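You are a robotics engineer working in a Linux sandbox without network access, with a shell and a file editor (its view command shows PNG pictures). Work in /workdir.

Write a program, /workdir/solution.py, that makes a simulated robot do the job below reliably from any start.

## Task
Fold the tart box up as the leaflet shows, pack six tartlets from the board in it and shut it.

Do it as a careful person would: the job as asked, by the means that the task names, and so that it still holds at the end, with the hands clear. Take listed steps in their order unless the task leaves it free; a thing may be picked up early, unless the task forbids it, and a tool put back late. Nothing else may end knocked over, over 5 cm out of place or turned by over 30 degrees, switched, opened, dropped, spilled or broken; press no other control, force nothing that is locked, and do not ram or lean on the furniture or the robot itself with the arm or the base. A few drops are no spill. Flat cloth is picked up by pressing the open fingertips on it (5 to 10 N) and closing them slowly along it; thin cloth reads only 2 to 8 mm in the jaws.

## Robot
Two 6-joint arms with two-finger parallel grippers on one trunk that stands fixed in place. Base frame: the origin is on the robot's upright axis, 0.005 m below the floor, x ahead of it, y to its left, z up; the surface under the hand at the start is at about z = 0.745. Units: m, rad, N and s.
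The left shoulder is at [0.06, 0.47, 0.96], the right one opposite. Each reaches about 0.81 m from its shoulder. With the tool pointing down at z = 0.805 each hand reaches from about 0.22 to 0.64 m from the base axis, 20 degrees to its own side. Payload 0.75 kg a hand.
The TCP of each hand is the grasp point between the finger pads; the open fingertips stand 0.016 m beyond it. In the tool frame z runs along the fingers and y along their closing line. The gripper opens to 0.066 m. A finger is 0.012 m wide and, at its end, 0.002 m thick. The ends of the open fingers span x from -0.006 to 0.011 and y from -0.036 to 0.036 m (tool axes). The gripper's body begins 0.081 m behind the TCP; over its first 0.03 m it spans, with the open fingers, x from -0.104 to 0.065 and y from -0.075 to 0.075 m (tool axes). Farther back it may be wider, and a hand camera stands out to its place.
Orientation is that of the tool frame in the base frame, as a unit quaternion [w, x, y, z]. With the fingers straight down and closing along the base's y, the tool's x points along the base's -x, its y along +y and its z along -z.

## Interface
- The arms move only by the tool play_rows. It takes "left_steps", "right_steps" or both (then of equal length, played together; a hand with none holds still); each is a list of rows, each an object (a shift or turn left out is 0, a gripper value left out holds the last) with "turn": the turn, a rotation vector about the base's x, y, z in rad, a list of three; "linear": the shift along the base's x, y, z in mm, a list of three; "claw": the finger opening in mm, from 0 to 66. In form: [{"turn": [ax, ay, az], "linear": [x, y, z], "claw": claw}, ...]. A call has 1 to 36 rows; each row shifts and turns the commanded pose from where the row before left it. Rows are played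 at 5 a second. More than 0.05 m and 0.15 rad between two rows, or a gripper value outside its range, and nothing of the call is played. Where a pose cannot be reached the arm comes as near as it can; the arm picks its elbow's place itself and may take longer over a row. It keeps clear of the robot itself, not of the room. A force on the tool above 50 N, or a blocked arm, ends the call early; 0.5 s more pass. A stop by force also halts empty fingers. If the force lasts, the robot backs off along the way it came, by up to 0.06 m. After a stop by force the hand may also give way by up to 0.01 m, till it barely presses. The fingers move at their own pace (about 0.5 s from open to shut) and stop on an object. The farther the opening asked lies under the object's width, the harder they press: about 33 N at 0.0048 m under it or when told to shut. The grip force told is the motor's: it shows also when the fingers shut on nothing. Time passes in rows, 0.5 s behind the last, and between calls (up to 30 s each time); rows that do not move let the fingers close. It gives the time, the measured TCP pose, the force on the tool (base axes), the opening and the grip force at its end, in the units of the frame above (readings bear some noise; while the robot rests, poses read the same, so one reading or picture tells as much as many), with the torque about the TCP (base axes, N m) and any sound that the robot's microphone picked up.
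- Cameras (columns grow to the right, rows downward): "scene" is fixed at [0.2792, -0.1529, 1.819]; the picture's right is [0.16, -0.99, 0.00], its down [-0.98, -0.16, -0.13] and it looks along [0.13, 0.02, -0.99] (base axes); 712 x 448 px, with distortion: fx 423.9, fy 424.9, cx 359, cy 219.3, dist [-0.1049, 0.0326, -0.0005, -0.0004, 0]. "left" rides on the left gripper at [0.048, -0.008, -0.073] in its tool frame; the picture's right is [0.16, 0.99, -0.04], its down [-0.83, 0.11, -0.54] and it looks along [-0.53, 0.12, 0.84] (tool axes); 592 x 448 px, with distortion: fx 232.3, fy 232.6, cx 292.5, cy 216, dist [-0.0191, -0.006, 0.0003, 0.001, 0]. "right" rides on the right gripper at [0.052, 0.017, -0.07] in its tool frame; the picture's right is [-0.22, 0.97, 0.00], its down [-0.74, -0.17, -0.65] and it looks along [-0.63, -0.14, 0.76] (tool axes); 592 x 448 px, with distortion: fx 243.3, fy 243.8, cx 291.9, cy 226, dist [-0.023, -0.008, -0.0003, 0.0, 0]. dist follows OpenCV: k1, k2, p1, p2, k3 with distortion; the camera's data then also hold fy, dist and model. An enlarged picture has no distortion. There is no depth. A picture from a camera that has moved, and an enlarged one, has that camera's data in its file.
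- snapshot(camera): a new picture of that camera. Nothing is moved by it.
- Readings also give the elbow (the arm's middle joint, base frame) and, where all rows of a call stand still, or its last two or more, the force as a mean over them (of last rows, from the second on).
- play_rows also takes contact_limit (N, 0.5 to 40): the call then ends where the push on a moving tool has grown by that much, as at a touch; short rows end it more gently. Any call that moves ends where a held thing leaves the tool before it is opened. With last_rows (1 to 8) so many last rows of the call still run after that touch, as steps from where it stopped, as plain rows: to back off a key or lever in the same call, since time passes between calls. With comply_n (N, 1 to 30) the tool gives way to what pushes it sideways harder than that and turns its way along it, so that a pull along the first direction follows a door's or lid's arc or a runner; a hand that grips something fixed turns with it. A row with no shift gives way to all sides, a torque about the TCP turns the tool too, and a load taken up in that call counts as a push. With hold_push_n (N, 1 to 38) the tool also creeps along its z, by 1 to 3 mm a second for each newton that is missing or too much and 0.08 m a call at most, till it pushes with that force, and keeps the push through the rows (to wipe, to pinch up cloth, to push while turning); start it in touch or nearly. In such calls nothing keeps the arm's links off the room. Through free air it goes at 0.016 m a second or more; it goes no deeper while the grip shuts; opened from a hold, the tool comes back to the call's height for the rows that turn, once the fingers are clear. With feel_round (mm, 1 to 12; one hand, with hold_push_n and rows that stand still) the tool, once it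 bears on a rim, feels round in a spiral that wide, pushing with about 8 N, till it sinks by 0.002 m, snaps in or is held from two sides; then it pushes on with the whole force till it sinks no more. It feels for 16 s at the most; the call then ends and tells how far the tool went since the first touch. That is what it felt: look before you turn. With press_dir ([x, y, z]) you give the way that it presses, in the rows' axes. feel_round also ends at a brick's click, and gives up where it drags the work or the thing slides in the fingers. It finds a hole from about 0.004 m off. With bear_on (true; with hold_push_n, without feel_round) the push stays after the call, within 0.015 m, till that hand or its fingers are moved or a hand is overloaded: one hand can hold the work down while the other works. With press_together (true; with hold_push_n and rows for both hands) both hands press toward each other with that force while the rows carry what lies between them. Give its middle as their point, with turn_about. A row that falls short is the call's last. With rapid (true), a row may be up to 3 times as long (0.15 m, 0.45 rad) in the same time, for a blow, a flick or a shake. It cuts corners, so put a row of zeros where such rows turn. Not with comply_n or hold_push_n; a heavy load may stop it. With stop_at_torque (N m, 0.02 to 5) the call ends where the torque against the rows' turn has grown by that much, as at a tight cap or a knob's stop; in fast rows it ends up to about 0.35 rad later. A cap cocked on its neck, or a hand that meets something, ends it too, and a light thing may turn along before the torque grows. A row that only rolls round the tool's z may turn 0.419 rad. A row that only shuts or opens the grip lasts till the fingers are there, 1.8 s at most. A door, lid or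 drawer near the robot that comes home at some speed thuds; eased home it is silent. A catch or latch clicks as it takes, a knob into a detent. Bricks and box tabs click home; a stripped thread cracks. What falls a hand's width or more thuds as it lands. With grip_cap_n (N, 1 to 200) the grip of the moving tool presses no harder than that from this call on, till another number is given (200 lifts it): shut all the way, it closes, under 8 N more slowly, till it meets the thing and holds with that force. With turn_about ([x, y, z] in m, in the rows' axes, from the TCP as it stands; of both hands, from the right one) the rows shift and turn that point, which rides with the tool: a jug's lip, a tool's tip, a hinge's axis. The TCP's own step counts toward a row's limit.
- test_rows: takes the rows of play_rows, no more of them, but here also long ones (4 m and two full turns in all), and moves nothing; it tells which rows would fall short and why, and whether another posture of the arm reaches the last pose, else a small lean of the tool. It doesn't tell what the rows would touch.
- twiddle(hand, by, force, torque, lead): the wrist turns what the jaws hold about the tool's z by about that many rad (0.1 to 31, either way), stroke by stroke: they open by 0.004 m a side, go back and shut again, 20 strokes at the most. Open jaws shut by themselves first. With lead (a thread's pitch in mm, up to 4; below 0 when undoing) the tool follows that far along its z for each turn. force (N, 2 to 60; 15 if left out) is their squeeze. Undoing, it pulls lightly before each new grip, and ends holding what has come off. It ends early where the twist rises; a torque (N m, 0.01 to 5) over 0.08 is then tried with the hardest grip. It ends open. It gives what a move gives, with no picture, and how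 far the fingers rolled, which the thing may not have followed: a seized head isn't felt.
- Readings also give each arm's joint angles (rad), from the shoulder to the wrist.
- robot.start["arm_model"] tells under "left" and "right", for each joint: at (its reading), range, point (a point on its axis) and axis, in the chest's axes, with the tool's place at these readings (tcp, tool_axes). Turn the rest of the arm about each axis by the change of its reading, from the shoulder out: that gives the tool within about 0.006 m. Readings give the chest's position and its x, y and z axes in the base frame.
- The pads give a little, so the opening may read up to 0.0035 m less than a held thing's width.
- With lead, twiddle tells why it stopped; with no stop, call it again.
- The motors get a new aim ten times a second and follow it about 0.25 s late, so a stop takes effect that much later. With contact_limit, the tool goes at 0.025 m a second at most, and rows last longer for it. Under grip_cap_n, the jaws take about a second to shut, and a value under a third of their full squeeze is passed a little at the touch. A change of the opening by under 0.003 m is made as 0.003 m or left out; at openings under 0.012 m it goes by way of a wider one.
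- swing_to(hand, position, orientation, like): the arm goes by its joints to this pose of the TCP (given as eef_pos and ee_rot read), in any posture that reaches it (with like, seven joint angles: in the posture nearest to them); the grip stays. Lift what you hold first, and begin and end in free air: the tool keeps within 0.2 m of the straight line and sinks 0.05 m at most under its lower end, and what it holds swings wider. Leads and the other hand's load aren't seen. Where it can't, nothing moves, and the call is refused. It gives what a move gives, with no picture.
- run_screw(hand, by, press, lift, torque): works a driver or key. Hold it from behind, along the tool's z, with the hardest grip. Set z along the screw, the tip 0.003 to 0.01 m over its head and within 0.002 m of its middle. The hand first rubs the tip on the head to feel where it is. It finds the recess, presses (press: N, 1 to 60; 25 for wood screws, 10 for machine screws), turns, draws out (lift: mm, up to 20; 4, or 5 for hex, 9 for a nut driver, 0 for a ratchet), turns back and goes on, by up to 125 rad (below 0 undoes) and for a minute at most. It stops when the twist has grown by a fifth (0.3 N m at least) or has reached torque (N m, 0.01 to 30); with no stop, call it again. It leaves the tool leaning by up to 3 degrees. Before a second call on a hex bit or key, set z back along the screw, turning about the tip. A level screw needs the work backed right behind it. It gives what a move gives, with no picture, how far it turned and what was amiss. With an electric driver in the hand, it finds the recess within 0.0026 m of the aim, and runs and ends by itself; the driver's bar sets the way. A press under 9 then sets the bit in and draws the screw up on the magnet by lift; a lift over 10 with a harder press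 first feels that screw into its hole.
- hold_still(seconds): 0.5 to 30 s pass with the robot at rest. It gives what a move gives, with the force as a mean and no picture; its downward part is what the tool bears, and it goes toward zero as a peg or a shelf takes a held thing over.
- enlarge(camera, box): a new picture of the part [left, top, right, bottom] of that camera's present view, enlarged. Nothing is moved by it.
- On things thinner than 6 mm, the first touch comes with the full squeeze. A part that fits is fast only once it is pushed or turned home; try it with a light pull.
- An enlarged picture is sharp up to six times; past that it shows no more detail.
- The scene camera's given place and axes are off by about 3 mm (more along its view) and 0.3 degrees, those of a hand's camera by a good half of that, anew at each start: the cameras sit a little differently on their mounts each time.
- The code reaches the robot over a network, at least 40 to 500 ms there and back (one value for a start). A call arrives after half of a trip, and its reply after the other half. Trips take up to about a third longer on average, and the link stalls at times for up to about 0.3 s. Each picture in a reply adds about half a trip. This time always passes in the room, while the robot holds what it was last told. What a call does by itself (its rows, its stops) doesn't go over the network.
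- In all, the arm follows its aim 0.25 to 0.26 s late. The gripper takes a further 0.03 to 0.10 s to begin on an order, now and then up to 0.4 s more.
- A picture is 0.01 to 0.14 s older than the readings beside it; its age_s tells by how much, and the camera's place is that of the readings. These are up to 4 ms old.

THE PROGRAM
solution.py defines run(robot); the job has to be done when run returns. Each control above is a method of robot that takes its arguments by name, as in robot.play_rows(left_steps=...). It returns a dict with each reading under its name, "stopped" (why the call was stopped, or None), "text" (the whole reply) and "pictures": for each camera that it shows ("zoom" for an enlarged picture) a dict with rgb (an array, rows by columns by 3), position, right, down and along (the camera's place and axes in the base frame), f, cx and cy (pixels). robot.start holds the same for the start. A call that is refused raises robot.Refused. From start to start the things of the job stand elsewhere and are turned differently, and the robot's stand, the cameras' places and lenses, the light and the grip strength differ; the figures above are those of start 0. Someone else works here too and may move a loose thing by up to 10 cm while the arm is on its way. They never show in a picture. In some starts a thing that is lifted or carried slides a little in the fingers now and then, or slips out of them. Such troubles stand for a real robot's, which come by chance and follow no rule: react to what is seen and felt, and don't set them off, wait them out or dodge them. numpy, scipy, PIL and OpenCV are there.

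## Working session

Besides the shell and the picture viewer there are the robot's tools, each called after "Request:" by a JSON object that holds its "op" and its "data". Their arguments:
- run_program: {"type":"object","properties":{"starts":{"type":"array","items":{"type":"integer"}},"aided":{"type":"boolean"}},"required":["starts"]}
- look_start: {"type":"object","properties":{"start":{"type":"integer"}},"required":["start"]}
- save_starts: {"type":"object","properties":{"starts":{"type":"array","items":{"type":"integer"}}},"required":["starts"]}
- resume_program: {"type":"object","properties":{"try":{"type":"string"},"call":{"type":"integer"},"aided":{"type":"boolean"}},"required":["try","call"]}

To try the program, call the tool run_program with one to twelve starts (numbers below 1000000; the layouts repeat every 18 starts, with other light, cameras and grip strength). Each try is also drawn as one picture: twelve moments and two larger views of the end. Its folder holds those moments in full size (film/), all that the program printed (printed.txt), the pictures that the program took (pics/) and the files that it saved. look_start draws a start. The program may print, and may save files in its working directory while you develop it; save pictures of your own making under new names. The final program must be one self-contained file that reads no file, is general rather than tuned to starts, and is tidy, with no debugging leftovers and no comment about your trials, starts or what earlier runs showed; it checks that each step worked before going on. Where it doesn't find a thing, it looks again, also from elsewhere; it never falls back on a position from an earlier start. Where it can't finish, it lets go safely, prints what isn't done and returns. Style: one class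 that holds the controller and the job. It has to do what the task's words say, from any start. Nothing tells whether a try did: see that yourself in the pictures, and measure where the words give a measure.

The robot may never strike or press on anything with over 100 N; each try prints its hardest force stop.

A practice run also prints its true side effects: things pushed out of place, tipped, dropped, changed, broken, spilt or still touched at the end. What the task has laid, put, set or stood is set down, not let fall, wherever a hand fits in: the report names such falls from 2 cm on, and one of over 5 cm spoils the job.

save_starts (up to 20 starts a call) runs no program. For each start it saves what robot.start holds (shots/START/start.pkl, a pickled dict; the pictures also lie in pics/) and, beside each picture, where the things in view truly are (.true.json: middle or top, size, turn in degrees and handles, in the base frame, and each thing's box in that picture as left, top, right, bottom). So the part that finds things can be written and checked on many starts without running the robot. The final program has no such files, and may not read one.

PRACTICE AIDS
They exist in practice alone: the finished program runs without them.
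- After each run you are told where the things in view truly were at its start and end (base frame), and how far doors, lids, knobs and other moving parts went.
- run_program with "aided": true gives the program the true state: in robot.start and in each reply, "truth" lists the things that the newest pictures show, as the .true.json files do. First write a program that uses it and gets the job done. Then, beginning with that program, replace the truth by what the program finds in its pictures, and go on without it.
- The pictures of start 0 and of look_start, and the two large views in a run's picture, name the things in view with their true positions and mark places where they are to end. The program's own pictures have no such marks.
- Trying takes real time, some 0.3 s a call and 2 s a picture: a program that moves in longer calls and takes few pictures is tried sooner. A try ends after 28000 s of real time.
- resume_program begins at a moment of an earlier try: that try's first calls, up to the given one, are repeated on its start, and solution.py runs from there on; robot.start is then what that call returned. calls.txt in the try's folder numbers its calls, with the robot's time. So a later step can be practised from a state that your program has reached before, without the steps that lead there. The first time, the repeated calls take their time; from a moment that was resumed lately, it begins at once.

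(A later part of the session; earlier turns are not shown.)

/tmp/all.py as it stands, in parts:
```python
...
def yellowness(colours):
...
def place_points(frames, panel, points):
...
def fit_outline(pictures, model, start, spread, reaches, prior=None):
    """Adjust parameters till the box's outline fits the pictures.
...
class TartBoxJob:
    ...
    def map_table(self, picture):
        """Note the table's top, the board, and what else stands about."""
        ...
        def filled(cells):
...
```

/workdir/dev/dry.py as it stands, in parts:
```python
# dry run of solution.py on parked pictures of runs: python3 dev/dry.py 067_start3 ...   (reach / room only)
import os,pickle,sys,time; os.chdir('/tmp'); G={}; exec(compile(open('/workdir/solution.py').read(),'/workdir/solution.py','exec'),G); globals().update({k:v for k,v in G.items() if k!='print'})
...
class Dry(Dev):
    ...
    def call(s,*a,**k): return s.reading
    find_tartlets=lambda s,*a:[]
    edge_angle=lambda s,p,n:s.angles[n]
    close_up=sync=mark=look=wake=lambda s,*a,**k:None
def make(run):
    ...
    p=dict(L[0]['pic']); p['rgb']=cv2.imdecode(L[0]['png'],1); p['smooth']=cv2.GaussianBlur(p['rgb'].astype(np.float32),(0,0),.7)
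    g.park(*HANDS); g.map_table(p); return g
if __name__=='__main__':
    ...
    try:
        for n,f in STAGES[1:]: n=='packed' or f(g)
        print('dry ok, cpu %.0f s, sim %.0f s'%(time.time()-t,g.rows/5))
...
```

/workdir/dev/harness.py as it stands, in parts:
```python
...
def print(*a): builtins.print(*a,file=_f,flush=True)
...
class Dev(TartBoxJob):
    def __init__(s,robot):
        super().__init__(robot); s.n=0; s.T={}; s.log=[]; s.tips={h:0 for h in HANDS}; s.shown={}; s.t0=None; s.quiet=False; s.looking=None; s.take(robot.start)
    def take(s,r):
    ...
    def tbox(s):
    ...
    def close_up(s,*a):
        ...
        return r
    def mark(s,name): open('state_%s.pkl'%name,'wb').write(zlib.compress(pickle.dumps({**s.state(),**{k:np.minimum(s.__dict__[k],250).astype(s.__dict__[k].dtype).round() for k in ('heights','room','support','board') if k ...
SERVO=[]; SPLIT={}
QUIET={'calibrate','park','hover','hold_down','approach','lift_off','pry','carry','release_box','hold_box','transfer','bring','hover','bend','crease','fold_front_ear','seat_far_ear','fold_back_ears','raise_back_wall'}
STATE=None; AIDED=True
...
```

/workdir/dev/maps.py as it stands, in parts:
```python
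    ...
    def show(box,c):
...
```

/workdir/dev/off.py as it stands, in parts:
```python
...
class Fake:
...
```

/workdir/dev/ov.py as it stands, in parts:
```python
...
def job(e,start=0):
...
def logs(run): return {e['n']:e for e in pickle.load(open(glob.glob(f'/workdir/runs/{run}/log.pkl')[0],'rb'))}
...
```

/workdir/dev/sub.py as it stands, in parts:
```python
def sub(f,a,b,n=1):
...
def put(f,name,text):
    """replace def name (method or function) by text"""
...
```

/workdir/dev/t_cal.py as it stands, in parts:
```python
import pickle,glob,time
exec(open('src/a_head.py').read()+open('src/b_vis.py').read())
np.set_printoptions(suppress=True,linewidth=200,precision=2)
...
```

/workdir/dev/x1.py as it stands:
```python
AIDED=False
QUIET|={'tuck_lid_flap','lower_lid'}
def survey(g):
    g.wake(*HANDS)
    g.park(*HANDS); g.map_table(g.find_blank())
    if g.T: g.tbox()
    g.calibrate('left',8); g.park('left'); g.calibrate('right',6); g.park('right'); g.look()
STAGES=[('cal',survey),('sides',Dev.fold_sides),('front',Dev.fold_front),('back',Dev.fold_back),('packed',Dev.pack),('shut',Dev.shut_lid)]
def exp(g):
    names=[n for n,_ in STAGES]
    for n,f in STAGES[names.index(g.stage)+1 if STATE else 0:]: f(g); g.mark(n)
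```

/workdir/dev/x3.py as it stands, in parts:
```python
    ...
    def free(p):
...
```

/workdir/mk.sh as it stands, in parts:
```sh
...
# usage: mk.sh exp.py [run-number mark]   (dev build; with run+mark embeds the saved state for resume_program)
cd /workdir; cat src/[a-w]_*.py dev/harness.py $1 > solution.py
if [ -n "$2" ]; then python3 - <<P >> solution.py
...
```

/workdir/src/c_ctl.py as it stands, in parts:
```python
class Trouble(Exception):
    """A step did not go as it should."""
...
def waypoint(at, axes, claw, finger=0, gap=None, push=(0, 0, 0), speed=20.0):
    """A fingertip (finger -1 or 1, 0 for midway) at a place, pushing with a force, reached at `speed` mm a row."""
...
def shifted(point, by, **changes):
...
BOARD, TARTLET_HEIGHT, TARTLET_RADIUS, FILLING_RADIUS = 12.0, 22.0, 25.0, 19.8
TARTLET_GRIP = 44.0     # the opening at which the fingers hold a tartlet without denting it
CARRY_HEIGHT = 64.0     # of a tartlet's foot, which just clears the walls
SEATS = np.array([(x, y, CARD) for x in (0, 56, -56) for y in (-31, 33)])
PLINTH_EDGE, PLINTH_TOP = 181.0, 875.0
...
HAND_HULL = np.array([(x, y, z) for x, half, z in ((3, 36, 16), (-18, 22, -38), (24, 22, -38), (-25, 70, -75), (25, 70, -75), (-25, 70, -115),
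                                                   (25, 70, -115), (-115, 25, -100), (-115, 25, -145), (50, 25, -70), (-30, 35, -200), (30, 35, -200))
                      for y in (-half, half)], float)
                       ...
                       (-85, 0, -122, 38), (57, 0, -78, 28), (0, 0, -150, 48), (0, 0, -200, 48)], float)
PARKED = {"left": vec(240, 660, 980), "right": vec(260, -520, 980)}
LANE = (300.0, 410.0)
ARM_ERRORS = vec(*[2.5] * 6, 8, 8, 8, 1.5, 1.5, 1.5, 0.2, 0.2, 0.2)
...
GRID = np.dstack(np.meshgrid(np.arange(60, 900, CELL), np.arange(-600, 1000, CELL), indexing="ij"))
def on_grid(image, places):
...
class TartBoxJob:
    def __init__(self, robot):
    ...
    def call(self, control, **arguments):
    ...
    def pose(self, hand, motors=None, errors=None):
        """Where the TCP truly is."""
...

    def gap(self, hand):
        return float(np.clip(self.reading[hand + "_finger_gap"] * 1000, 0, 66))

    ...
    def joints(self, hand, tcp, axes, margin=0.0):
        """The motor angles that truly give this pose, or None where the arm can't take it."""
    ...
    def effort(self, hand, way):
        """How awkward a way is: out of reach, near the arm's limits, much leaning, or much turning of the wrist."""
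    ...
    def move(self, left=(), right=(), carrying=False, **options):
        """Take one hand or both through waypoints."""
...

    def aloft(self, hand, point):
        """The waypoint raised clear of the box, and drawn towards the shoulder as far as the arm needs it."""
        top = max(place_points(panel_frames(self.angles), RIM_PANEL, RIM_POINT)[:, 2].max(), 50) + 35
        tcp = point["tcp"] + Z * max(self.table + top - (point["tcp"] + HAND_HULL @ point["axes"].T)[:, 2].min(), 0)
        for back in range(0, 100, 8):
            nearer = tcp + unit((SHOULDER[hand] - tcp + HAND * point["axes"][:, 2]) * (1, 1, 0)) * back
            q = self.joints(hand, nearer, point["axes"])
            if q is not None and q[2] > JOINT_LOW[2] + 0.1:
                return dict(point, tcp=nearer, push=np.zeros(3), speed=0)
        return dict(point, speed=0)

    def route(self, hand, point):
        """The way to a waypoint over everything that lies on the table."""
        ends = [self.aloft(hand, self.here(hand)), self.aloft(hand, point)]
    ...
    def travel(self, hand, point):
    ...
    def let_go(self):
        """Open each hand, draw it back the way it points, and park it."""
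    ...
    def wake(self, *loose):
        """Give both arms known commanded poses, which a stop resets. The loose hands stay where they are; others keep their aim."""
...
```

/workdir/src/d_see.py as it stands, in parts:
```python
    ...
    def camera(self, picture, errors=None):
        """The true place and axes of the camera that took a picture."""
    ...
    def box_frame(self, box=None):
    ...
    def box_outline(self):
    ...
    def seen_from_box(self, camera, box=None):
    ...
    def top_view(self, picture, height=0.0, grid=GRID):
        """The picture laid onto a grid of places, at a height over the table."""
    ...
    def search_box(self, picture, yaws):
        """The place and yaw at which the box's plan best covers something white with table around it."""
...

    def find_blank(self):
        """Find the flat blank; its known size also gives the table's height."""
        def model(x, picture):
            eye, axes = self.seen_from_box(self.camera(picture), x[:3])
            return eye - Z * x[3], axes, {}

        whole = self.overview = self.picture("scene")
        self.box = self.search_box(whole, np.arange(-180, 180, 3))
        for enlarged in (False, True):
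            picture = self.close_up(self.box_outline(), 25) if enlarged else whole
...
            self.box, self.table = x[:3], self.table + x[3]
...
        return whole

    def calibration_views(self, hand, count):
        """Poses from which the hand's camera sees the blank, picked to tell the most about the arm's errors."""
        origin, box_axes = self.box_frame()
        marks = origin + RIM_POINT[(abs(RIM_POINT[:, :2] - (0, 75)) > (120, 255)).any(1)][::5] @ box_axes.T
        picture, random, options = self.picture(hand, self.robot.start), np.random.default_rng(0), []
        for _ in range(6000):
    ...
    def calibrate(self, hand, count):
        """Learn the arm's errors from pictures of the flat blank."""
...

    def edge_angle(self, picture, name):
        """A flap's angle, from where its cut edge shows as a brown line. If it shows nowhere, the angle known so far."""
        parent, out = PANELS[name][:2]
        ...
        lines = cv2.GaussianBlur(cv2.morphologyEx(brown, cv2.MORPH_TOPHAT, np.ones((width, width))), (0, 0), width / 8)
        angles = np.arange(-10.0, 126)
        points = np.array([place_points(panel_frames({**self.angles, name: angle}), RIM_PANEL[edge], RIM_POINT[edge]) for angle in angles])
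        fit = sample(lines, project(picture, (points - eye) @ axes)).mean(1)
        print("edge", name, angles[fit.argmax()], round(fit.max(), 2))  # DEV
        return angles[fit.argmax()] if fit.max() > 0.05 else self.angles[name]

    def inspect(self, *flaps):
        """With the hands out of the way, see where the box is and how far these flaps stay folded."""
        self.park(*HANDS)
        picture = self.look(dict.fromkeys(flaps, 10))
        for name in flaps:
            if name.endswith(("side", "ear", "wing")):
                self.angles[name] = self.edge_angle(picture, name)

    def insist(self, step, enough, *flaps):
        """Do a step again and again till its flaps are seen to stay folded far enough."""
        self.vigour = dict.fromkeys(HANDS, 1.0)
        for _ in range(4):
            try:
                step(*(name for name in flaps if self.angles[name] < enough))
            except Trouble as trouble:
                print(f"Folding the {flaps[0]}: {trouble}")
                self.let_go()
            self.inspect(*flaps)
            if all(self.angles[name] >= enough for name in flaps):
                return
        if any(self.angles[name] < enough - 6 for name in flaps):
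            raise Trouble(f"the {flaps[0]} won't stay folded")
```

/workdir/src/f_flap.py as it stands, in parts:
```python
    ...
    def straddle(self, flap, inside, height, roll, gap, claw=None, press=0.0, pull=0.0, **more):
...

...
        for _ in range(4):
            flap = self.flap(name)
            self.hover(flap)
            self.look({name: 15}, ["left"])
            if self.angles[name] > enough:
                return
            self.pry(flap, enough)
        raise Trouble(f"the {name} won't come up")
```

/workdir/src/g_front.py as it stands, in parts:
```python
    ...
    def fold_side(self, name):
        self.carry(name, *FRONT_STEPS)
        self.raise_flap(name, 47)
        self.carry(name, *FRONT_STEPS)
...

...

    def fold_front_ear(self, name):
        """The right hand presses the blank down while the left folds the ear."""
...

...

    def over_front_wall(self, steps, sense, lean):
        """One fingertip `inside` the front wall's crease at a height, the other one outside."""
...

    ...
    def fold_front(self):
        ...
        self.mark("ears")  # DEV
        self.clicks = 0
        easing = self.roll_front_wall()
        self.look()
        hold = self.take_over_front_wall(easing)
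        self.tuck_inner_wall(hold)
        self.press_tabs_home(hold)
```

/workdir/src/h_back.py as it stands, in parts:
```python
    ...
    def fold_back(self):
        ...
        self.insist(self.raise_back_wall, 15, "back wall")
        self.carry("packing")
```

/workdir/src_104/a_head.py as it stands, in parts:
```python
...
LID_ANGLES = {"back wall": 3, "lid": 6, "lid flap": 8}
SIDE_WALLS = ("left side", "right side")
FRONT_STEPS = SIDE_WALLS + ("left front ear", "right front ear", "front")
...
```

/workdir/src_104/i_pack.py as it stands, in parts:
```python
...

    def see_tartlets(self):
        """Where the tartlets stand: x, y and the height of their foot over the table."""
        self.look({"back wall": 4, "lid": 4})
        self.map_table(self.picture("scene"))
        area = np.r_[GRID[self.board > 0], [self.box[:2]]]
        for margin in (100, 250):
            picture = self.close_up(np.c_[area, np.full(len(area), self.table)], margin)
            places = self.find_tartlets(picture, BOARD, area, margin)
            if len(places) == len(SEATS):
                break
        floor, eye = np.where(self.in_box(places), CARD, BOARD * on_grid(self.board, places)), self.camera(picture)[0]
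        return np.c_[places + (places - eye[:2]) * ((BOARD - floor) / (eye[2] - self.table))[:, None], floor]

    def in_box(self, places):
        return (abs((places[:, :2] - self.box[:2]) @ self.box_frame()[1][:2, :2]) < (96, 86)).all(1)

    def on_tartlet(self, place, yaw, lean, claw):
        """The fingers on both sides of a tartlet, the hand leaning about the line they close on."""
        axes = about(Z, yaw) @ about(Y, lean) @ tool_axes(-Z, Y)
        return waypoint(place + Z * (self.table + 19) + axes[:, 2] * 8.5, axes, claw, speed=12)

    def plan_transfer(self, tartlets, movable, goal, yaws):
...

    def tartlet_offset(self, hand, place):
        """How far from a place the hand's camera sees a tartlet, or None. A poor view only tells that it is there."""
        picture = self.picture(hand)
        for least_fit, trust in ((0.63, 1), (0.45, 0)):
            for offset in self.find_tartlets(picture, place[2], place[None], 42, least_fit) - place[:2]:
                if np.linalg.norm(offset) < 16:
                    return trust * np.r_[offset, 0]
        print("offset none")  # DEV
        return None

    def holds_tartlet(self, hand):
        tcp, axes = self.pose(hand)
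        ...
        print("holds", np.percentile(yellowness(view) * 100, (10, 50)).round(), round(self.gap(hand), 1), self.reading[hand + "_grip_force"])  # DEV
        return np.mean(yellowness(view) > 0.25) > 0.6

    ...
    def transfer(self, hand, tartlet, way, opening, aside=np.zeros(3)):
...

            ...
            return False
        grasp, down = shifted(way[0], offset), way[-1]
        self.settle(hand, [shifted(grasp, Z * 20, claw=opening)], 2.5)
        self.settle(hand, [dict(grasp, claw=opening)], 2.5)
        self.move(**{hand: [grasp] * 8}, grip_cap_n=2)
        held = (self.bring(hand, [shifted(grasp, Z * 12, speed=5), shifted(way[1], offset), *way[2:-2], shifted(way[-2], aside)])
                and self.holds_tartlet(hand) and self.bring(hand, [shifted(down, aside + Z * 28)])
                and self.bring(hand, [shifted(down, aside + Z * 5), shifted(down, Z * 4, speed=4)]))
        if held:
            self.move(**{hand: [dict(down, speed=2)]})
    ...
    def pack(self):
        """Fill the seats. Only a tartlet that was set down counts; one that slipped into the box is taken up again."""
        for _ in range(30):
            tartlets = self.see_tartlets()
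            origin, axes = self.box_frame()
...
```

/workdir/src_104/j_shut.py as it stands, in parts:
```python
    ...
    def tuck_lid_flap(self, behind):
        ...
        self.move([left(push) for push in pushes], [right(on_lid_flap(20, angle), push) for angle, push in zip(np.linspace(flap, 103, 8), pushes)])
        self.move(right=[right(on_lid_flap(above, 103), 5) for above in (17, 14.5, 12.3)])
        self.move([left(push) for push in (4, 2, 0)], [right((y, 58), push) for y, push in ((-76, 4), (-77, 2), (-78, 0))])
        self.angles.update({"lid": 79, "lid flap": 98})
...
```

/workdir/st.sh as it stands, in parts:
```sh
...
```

```bash
cd /workdir && python3 - <<'E'
exec(open('dev/sub.py').read())
C='src/c_ctl.py'; D='src/d_see.py'; F='src/f_flap.py'; G='src/g_front.py'; H='src/h_back.py'; I='src/i_pack.py'; J='src/j_shut.py'; A='src/a_head.py'
# ---- parking out of the scene camera's way
sub(C,'''PARKED = {"left": vec(240, 660, 980), "right": vec(260, -520, 980)}
''','''PARKING_SWIVELS = {"left": (47, -85), "right": (-25, -55, 85)}
WORK_AREA = np.array([(230, -380), (680, 560)], float)
''')
sub(C,'''        self.clicks = 0
        self.table = 745.0
''','''        self.clicks = 0
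        self.table = 745.0
        self.overview = self.picture("scene", robot.start)
        self.parking = {hand: self.parking_place(hand) for hand in HANDS}
''')
put(C,'park','''
    def parking_place(self, hand):
        """Where the arm waits without hiding the work from the scene camera."""
        def out_of_view(point):
            tcp, _, _, pivots = forward(hand, self.joints(hand, point["tcp"], point["axes"]))
            arm, eye = np.r_[np.linspace(pivots[2], pivots[3], 4), np.linspace(pivots[3], tcp, 4)], self.camera(self.overview)[0]
            scale = (eye[2] - self.table) / np.maximum(eye[2] - arm[:, 2:], 1)
            shadow = (eye + (arm - eye) * scale)[:, :2]
            return min((np.maximum(WORK_AREA[0] - shadow, shadow - WORK_AREA[1]) / scale).max(1).min(), 70)

        swivels = [about(Z, degrees) for degrees in PARKING_SWIVELS[hand]]
        return max((waypoint(SHOULDER[hand] + swivel @ vec(250, 0, 20), swivel @ tool_axes(-Z, Y), 66) for swivel in swivels), key=out_of_view)

    def park(self, *hands):
        self.move(**{hand: self.route(hand, self.parking[hand]) for hand in hands if not self.is_parked(hand)})

    def is_parked(self, hand):
        return np.linalg.norm(self.wanted[hand][0] - self.parking[hand]["tcp"]) < 1

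    def hover(self, hand, place, closings, height):
        """Hold the open hand over a place, for its camera to see it."""
        ahead = unit((place - SHOULDER[hand]) * (1, 1, 0))
        alongs = [ahead * sin(lean) - Z * cos(lean) for lean in range(0, 51, 10)]
        self.travel(hand, min((waypoint(place - along * height, tool_axes(along, closing), 66, speed=0) for along in alongs for closing in closings),
                              key=lambda point: self.effort(hand, [point])))
''')
put(C,'aloft','''
    def aloft(self, hand, point):
        """The waypoint raised clear of the box and the plinth, and drawn towards the shoulder as far as the arm needs it."""
        top = self.table + max(place_points(panel_frames(self.angles), RIM_PANEL, RIM_POINT)[:, 2].max(), 50)
        hull = point["tcp"] + HAND_HULL @ point["axes"].T
        tcp = point["tcp"] + Z * max((np.maximum(top, PLINTH_TOP * (hull[:, 0] < PLINTH_EDGE + 10)) + 35 - hull[:, 2]).max(), 0)
        for back in range(0, 100, 8):
            nearer = tcp + unit((SHOULDER[hand] - tcp + HAND * point["axes"][:, 2]) * (1, 1, 0)) * back
            q = self.joints(hand, nearer, point["axes"])
            if q is not None and q[2] > JOINT_LOW[2] + 0.1:
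                return dict(point, tcp=nearer, push=np.zeros(3), speed=0)
        return dict(point, speed=0)
''')
sub(C,'''    def gap(self, hand):''','''    def lag(self, hand):
        """How far the hand is short of where it is wanted, in the box's axes."""
        return (self.wanted[hand][0] - self.pose(hand)[0]) @ self.box_frame()[1]

    def gap(self, hand):''')
put(F,'hover','')
put(F,'raise_flap','''
    def raise_flap(self, name, enough):
        for _ in range(5):
            flap = self.flap(name)
            below = self.straddle(flap, 16, 0, 0, 66)
            self.hover("left", below["tcp"], [below["axes"][:, 1]], 150)
            self.angles[name] = self.edge_angle(self.look({name: 15}, ["left"])[1], name, 0.013)
            if self.angles[name] > enough:
                return
            self.pry(flap, enough)
        raise Trouble(f"the {name} won't come up")
''')
sub(G,'self.raise_flap(name, 47)','self.raise_flap(name, 44)')

put(D,'look','''
    def fit_box(self, pictures, loose):
        """The box's place and its loose creases' angles that fit the pictures, and how many outline points fit and don't."""
        def model(x, picture):
            return *self.seen_from_box(self.camera(picture), x[:3]), {**self.angles, **dict(zip(loose, x[3:]))}

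        start = np.r_[self.box, [self.angles[name] for name in loose]]
        return fit_outline(pictures, model, start, vec(8, 8, 2, *loose.values()), (30, 20, 12, 8, 4, 3))

    def view_from_above(self, place, height):
        """A picture of a place on the table from the nearer hand's camera."""
        hand = min(HANDS, key=lambda name: np.linalg.norm(SHOULDER[name][:2] - place))
        self.hover(hand, vec(*place, self.table), [about(Z, yaw)[0] for yaw in range(0, 360, 45)], height)
        picture = self.picture(hand)
        self.park(hand)
        return picture

    def searching_views(self):
        """Pictures of the whole table: from the scene camera, and then from a hand's if the hands are free."""
        yield self.picture("scene")
        yield self.picture("scene")
        if all(map(self.is_parked, HANDS)):
            yield self.view_from_above(vec(400, 200), 330)

    def look(self, loose=(), hands=()):
        """Correct the box's place, and the angles of the loose creases (name: how far each may be off).

        If the box isn't where it was left, it is sought all over the table. Returns the pictures that were used.
        """
        def fit(bonus=0):
            pictures = [self.close_up(self.box_outline(), 40)] + [self.picture(hand) for hand in hands]
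            x, good, bad = self.fit_box(pictures, loose)
            return dict(score=2 * good - bad + bonus, good=good, bad=bad, x=x, pictures=pictures)

        loose, before = dict(loose), self.box
        best, views = fit(60), self.searching_views()
        for wide in (45, 180, 180):
            view = best["good"] < 0.8 * best["bad"] + 10 and next(views, None)
            if view:
                print("search", best["good"], best["bad"])  # DEV
                self.box = self.search_box(view, before[2] + np.arange(-wide, wide, 3))
                best = max(best, fit(), key=lambda found: found["score"])
        self.counts = best["good"], best["bad"]  # DEV
        if best["good"] < 0.3 * best["bad"] + 20:
            self.box = before
            if all(map(self.is_parked, HANDS)):
                raise Trouble("the box is not to be seen")
        else:
            self.box = best["x"][:3]
            self.angles.update(zip(loose, best["x"][3:]))
        return best["pictures"]
''')
sub(D,'''    def edge_angle(self, picture, name):
        """A flap's angle, from where its cut edge shows as a brown line. If it shows nowhere, the angle known so far."""''',
'''    def edge_angle(self, picture, name, least_fit):
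        """A flap's angle, from where its cut edge shows as a brown line. That of a flat flap doesn't show."""''')
sub(D,'''round(fit.max(), 2))  # DEV
        return angles[fit.argmax()] if fit.max() > 0.05 else self.angles[name]''','''round(fit.max(), 3))  # DEV
        return angles[fit.argmax()] if fit.max() > least_fit else 0.0''')
sub(D,'print("edge", name, ','print("edge", "".join(w[0] for w in name.split()), ')
sub(D,'angles = np.arange(-10.0, 126)','angles = np.arange(-5.0, 126)')
sub(D,'''        picture = self.look(dict.fromkeys(flaps, 10))''','''        picture = self.look(dict.fromkeys(flaps, 10))[0]''')
sub(D,'self.edge_angle(picture, name)','self.edge_angle(picture, name, 0.03)')
put(D,'find_blank','''
    def find_blank(self):
        """Find the flat blank; its known size also gives the table's height."""
        def model(x, picture):
            eye, axes = self.seen_from_box(self.camera(picture), x[:3])
            return eye - Z * x[3], axes, {}

        table = self.table
        for view in self.searching_views():
            self.box = self.search_box(view, np.arange(-180, 180, 3))
            for enlarged in (False, True):
                picture = self.close_up(self.box_outline(), 25) if enlarged else self.picture("scene")
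                x, good, bad = fit_outline([picture], model, np.r_[self.box, 0], vec(15, 15, 4, 8), (8, 5, 3, 2))
                self.box, self.table = x[:3], self.table + x[3]
            print("blank", self.box, round(self.table, 1), good, bad)  # DEV
            if good > 2 * bad + 50:
                return
            self.table = table
        raise Trouble("the flat box is not to be seen")
''')

# ---- packing
put(I,'find_tartlets','''
    def filling_fit(self, picture, floor, places, margin):
        """A grid around some places, and how well each point fits the round yellow filling of a tartlet standing at this height."""
        low, high = places[:, :2].min(0) - margin, places[:, :2].max(0) + margin
        grid = np.dstack(np.mgrid[low[0]:high[0], low[1]:high[1]])
        view = self.top_view(picture, floor + TARTLET_HEIGHT - 2, grid)
        slope = np.array(np.gradient(cv2.GaussianBlur(np.log(np.maximum(view @ vec(1, 1, -1), 0) + 20), (0, 0), 0.6)))
        offsets = np.mgrid[-25:26, -25:26]
        ring = np.exp(-(np.hypot(*offsets) - FILLING_RADIUS) ** 2 / 0.8)
        inwards = -offsets * ring / ring.sum() / FILLING_RADIUS
        fit = sum(cv2.filter2D(part / (np.hypot(*slope) + 0.02), -1, kernel) for part, kernel in zip(slope, inwards))
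        return grid, fit * (cv2.blur(yellowness(view), (25, 25)) > 0.18)

    def find_tartlets(self, picture, floor, places, margin):
        """The tartlets near some places that stand at about this height: x, y and the height of their foot over the table."""
        grid, fit = self.filling_fit(picture, floor, places, margin)
        peaks = (fit > FILLING_FIT) & (fit == cv2.dilate(fit, np.ones((41, 41))))
        found, eye = grid[peaks][np.argsort(-fit[peaks])], self.camera(picture)[0]
        feet = np.where(self.in_box(found), CARD, BOARD * on_grid(self.board, found))
        return np.c_[found + (found - eye[:2]) * ((floor - feet) / (eye[2] - self.table))[:, None], feet]
''')
put(I,'see_tartlets','''
    def see_tartlets(self):
        """Where the tartlets stand. Those that the scene camera doesn't show are sought from above."""
        def views():
            for margin in (100, 250):
                yield self.close_up(np.c_[area, np.full(len(area), self.table)], margin), BOARD, area, margin
            yield self.view_from_above(self.box[:2], 190), CARD, area[-1:], 130
            yield self.view_from_above(area.mean(0), 250), BOARD, area, 150

        self.look({"back wall": 4, "lid": 2})
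        self.map_table(self.picture("scene"))
        area, tartlets = np.r_[GRID[self.board > 0], [self.box[:2]]], np.zeros((0, 3))
        for view in views():
            for tartlet in self.find_tartlets(*view):
                if (np.linalg.norm(tartlets - tartlet, axis=1) > 30).all():
                    tartlets = np.r_[tartlets, [tartlet]]
            if len(tartlets) >= len(SEATS):
                break
            print("only", len(tartlets))  # DEV
        return tartlets[:len(SEATS)]
''')
sub(C,'''TARTLET_GRIP = 44.0 ''','''FILLING_FIT = 0.63      # a round shape that fits worse is no tartlet
TARTLET_GRIP = 44.0 ''')
sub(I,'axes[:, 2] * 8.5','axes[:, 2] * 9.5')
put(I,'tartlet_offset','''
    def tartlet_offset(self, hand, place):
        """How far from a place the hand's camera sees a tartlet, or None. Its known size gives its height."""
        picture, found = self.picture(hand), []
        for rise in range(-9, 10):
            grid, fit = self.filling_fit(picture, place[2] + rise, place[None], 42)
            fit *= np.linalg.norm(grid - place[:2], axis=2) < 16
            found.append((fit.max(), *(grid.reshape(-1, 2)[fit.argmax()] - place[:2]), rise))
        print("offset", np.round(max(found), 2).round(1).tolist())  # DEV
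        return np.array(max(found)[1:]) if max(found)[0] > FILLING_FIT else None
''')
sub(I,'''        return np.mean(yellowness(view) > 0.25) > 0.6''','''        return self.reading[hand + "_grip_force"] > 0.6 or np.median(yellowness(view)) > 0.21''')
sub(I,'''        grasp, down = shifted(way[0], offset), way[-1]
''','''        way = [shifted(point, offset if k < 2 else offset * Z) for k, point in enumerate(way)]
        grasp, down = way[0], way[-1]
''')
sub(I,'''        held = (self.bring(hand, [shifted(grasp, Z * 12, speed=5), shifted(way[1], offset), *way[2:-2], shifted(way[-2], aside)])
                and self.holds_tartlet(hand) and self.bring(hand, [shifted(down, aside + Z * 28)])
                and self.bring(hand, [shifted(down, aside + Z * 5), shifted(down, Z * 4, speed=4)]))
''','''        held = (self.bring(hand, [shifted(grasp, Z * 12, speed=5)]) and self.holds_tartlet(hand)
                and self.bring(hand, [*way[1:-2], shifted(way[-2], aside), shifted(down, aside + Z * 28)]) and self.holds_tartlet(hand)
                and self.bring(hand, [shifted(down, aside + Z * 5), shifted(down, Z * 4, speed=4)]))
''')

# ---- shutting
sub(J,'''        self.move(right=[right(on_lid_flap(above, 103), 5) for above in (17, 14.5, 12.3)])
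''','''        for push in (6, 8, 10, 12, 14):
            self.move([left(push)] * 2, [right(on_lid_flap(20, 103), push)] * 2)
            print("tuck", push, self.lag("right") - self.lag("left"))  # DEV
            if self.lag("right")[1] < self.lag("left")[1] or push > 10:
                self.move(right=[right(on_lid_flap(above, 103), push - 1) for above in (17, 14.5, 12.3)])
                if self.lag("right")[2] > -7:
                    break
        else:
            raise Trouble("the lid's flap won't go in behind the front wall")
''')
put(J,'shut_lid','''
    def lid_is_shut(self):
        """Whether the box's outline is that of a shut box rather than a sprung one, with no tartlets showing."""
        def fit(angles):
            self.angles.update(zip(LID_ANGLES, angles))
            _, good, bad = self.fit_box([picture], LID_ANGLES)
            print("fit", angles, good, bad)  # DEV
            return good / (good + bad + 20)

        middle = self.box_frame()[0][None]
        picture = self.close_up(np.r_[middle, middle + Z * 130], 170)
        shut = len(self.find_tartlets(picture, CARD, middle, 100)) < 2 and fit(LID_SHUT) > fit(LID_SPRUNG)
        self.angles.update(zip(LID_ANGLES, LID_SHUT if shut else LID_SPRUNG))
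        return shut

    def shut_lid(self):
        if self.angles["lid"] > 20:
            if self.lid_is_shut():
                return
            self.look(dict.fromkeys(LID_ANGLES, 12))
        behind = self.lower_lid()
        self.tuck_lid_flap(behind)
        self.press_lid(behind)
        self.park(*HANDS)
        self.call("hold_still", seconds=5)
        if not self.lid_is_shut():
            raise Trouble("the lid springs open")
''')
sub(A,'''SIDE_WALLS =''','''LID_SHUT, LID_SPRUNG = (90, 90, 90), (53, 52, 55)
SIDE_WALLS =''')
sub(H,'''        self.carry("packing")
''','')
open('src/k_run.py','w').write('''
    # ---- The job

    def survey(self):
        self.park(*HANDS)
        self.find_blank()
        self.map_table(self.picture("scene"))
        for hand, views in (("left", 8), ("right", 6)):
            self.calibrate(hand, views)
            self.park(hand)
        self.look()

    def attempt(self, what, step):
        """Do a step of the job; after a trouble, let go and begin it again."""
        for _ in range(3):
            self.vigour = dict.fromkeys(HANDS, 1.0)
            try:
                step()
                return True
            except (Trouble, self.robot.Refused) as trouble:
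                print(f"Trouble {what}: {trouble}")
                self.let_go()
        return False

    def steps(self):
        return (("finding the box", self.survey), ("folding the sides", self.fold_sides), ("folding the front ears", self.fold_front_ears),
                ("folding the front wall", self.fold_front_wall), ("folding the back and the lid's flaps", self.fold_back),
                ("packing the tartlets", self.pack), ("shutting the lid", self.shut_lid))

    def run(self):
        self.wake(*HANDS)
        steps = self.steps()
        for number, (what, step) in enumerate(steps):
            if not self.attempt(what, step):
                print("Not done:", ", ".join(what for what, _ in steps[number:]))
                return
        print("The box is folded, packed and shut.")
''')
put(G,'fold_front','''
    def fold_front_wall(self):
        self.look()
        self.carry("front")
        self.clicks = 0
        easing = self.roll_front_wall()
        self.look()
        hold = self.take_over_front_wall(easing)
        self.tuck_inner_wall(hold)
        self.press_tabs_home(hold)
''')
sub(G,'''    def over_front_wall(''','''    def fold_front_ears(self):
        for side in SIDES.values():
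            self.insist(self.fold_front_ear, 74, side + " front ear")

    def over_front_wall(''')
put(D,'insist','''
    def insist(self, step, enough, *flaps):
        """Do a step again and again till its flaps are seen to stay folded far enough."""
        self.vigour = dict.fromkeys(HANDS, 1.0)
        for _ in range(3):
            unfolded = [name for name in flaps if self.angles[name] < enough]
            if not unfolded:
                return
            try:
                step(*unfolded)
            except Trouble as trouble:
                print(f"Trouble folding the {unfolded[0]}: {trouble}")
                self.let_go()
            self.inspect(*flaps)
        if any(self.angles[name] < enough - 4 for name in flaps):
            raise Trouble(f"the {flaps[0]} won't stay folded")
''')
sub(I,'''        for _ in range(30):
''','''        if not self.filled.any():
            self.carry("packing")
        for _ in range(20):
''')
open('dev/x1.py','w').write('''AIDED=False
QUIET|={'tuck_lid_flap','lower_lid','let_go','roll_front_wall'}
NAMES='cal sides ears front back packed shut'.split()
def exp(g):
    if not STATE: g.wake(*HANDS)
    k=NAMES.index({'be':'front','flat':'front'}.get(g.stage,g.stage))+1 if STATE else 0
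    for n,(what,f) in list(zip(NAMES,g.steps()))[k:]:
        if not g.attempt(what,f): print('Not done',n); return
        g.mark(n)
''')
sub('dev/harness.py',"        super().__init__(robot); s.n=0;","        s.n=0;")
sub('dev/harness.py',"s.looking=None; s.take(robot.start)","s.looking=None; s.take(robot.start); super().__init__(robot)")
sub('dev/harness.py',"    def mark(s,name)","    def find_blank(s):\n        super().find_blank()\n        if s.T: s.t0=None; s.tbox()\n    def mark(s,name)")
sub('dev/dry.py',"edge_angle=lambda s,p,n:s.angles[n]","edge_angle=lambda s,p,n,f:s.angles[n]\n    look=lambda s,*a:[0,0]\n    lid_is_shut=lambda s:True")
sub('dev/dry.py',"close_up=sync=mark=look=wake","close_up=sync=mark=wake")
sub('dev/dry.py',"for n,f in STAGES[1:]: n=='packed' or f(g)","for n,f in g.steps()[1:]: 'pack' in n or f()")
sub('dev/dry.py',"    g.park(*HANDS); g.map_table(p)","    g.overview=p; g.parking={h:g.parking_place(h) for h in HANDS}; g.park(*HANDS); g.map_table(p)")
sub('st.sh',"\\|^Folding","\\|^Trouble")
E
./mk.sh dev/x1.py && python3 dev/dry.py 067_start{5,11} 105_start{44,36} | grep -v "^goal" | tr '\n' ' '; cat > /tmp/t.py <<'E'
exec(open('/workdir/dev/ov.py').read())
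import os,collections
C=collections.defaultdict(list)
for i in sorted(map(int,os.listdir('/workdir/shots'))):
    j=TartBoxJob(Fake(i)); C[tuple(round(bearing(j.parking[h]['tcp']-SHOULDER[h])) for h in HANDS)].append(i)
print(); print({k:v if len(v)<25 else len(v) for k,v in C.items()})
import builtins
for d in sorted(glob.glob('/workdir/runs/10[25]_*')):
    L=logs(d.split('/')[-1]); S=pickle.load(open(d+'/servo.pkl','rb')); ends=[a[0] for a,b in zip(S,S[1:]) if a[1]=='press_lid' and b[1]=='park']
    for n in ends:
        j,p=job(L[sorted(k for k in L if k>n)[1]]); j.close_up=lambda *a:p; j.find_tartlets=lambda *a:[]; o=[]; print=lambda *a:o.append('%d/%d'%a[2:]); r=j.lid_is_shut(); builtins.print(d[-2:],r,*o,end=' | ')
E
python3 /tmp/t.py
```

```text
067_start5 plan 63 -2 plan 64 3    take_over_front_wall:1240 room 3 dry ok, cpu 18 s, sim 722 s 067_start11 plan 269 17    fold_front_ear:1171 room 484 r4/5    fold_front_ear:1174 room 65 r0/4 r1/4 r2/4 r3/4 plan 216 110    fold_back_ears:1325 room 70 l7/8 dry ok, cpu 22 s, sim 858 s 105_start44    fold_front_ear:1172 room -7    inspect:891 room 5 plan 63 1    roll_front_wall:1220 room 4    inspect:891 room -45 dry ok, cpu 18 s, sim 717 s 105_start36 plan 20026 49    fold_front_ear:1172 room 6 l4/6 l5/6    let_go:654 room 165 r4/6 plan 20026 49    fold_front_ear:1172 room 6 l4/6 l5/6    let_go:654 room 165 r4/6 plan 20026 49    fold_front_ear:1172 room 6 l4/6 l5/6    let_go:654 room 165 r4/6 TROUBLE the right front ear won't stay folded ['<module>:38', 'fold_front_ears:1178', 'insist:911'] 
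{(47, -25): 85, (-85, -25): [17, 102, 123, 142, 146, 155, 156, 158, 160, 171, 173, 177], (47, 85): [121]}
19 True 223/92 122/236 | 22 True 197/77 120/198 | 28 True 133/9 86/205 | 39 True 159/9 137/216 | 41 True 129/69 82/204 | 42 True 170/29 117/223 | 44 True 185/92 138/154 | 45 True 129/82 80/286 | 47 False 168/179 199/104 | 47 False 125/198 186/127 | 47 False 149/195 183/164 | 48 True 185/40 89/225 | 49 True 198/63 105/246 | 51 True 168/111 107/267 | 
```

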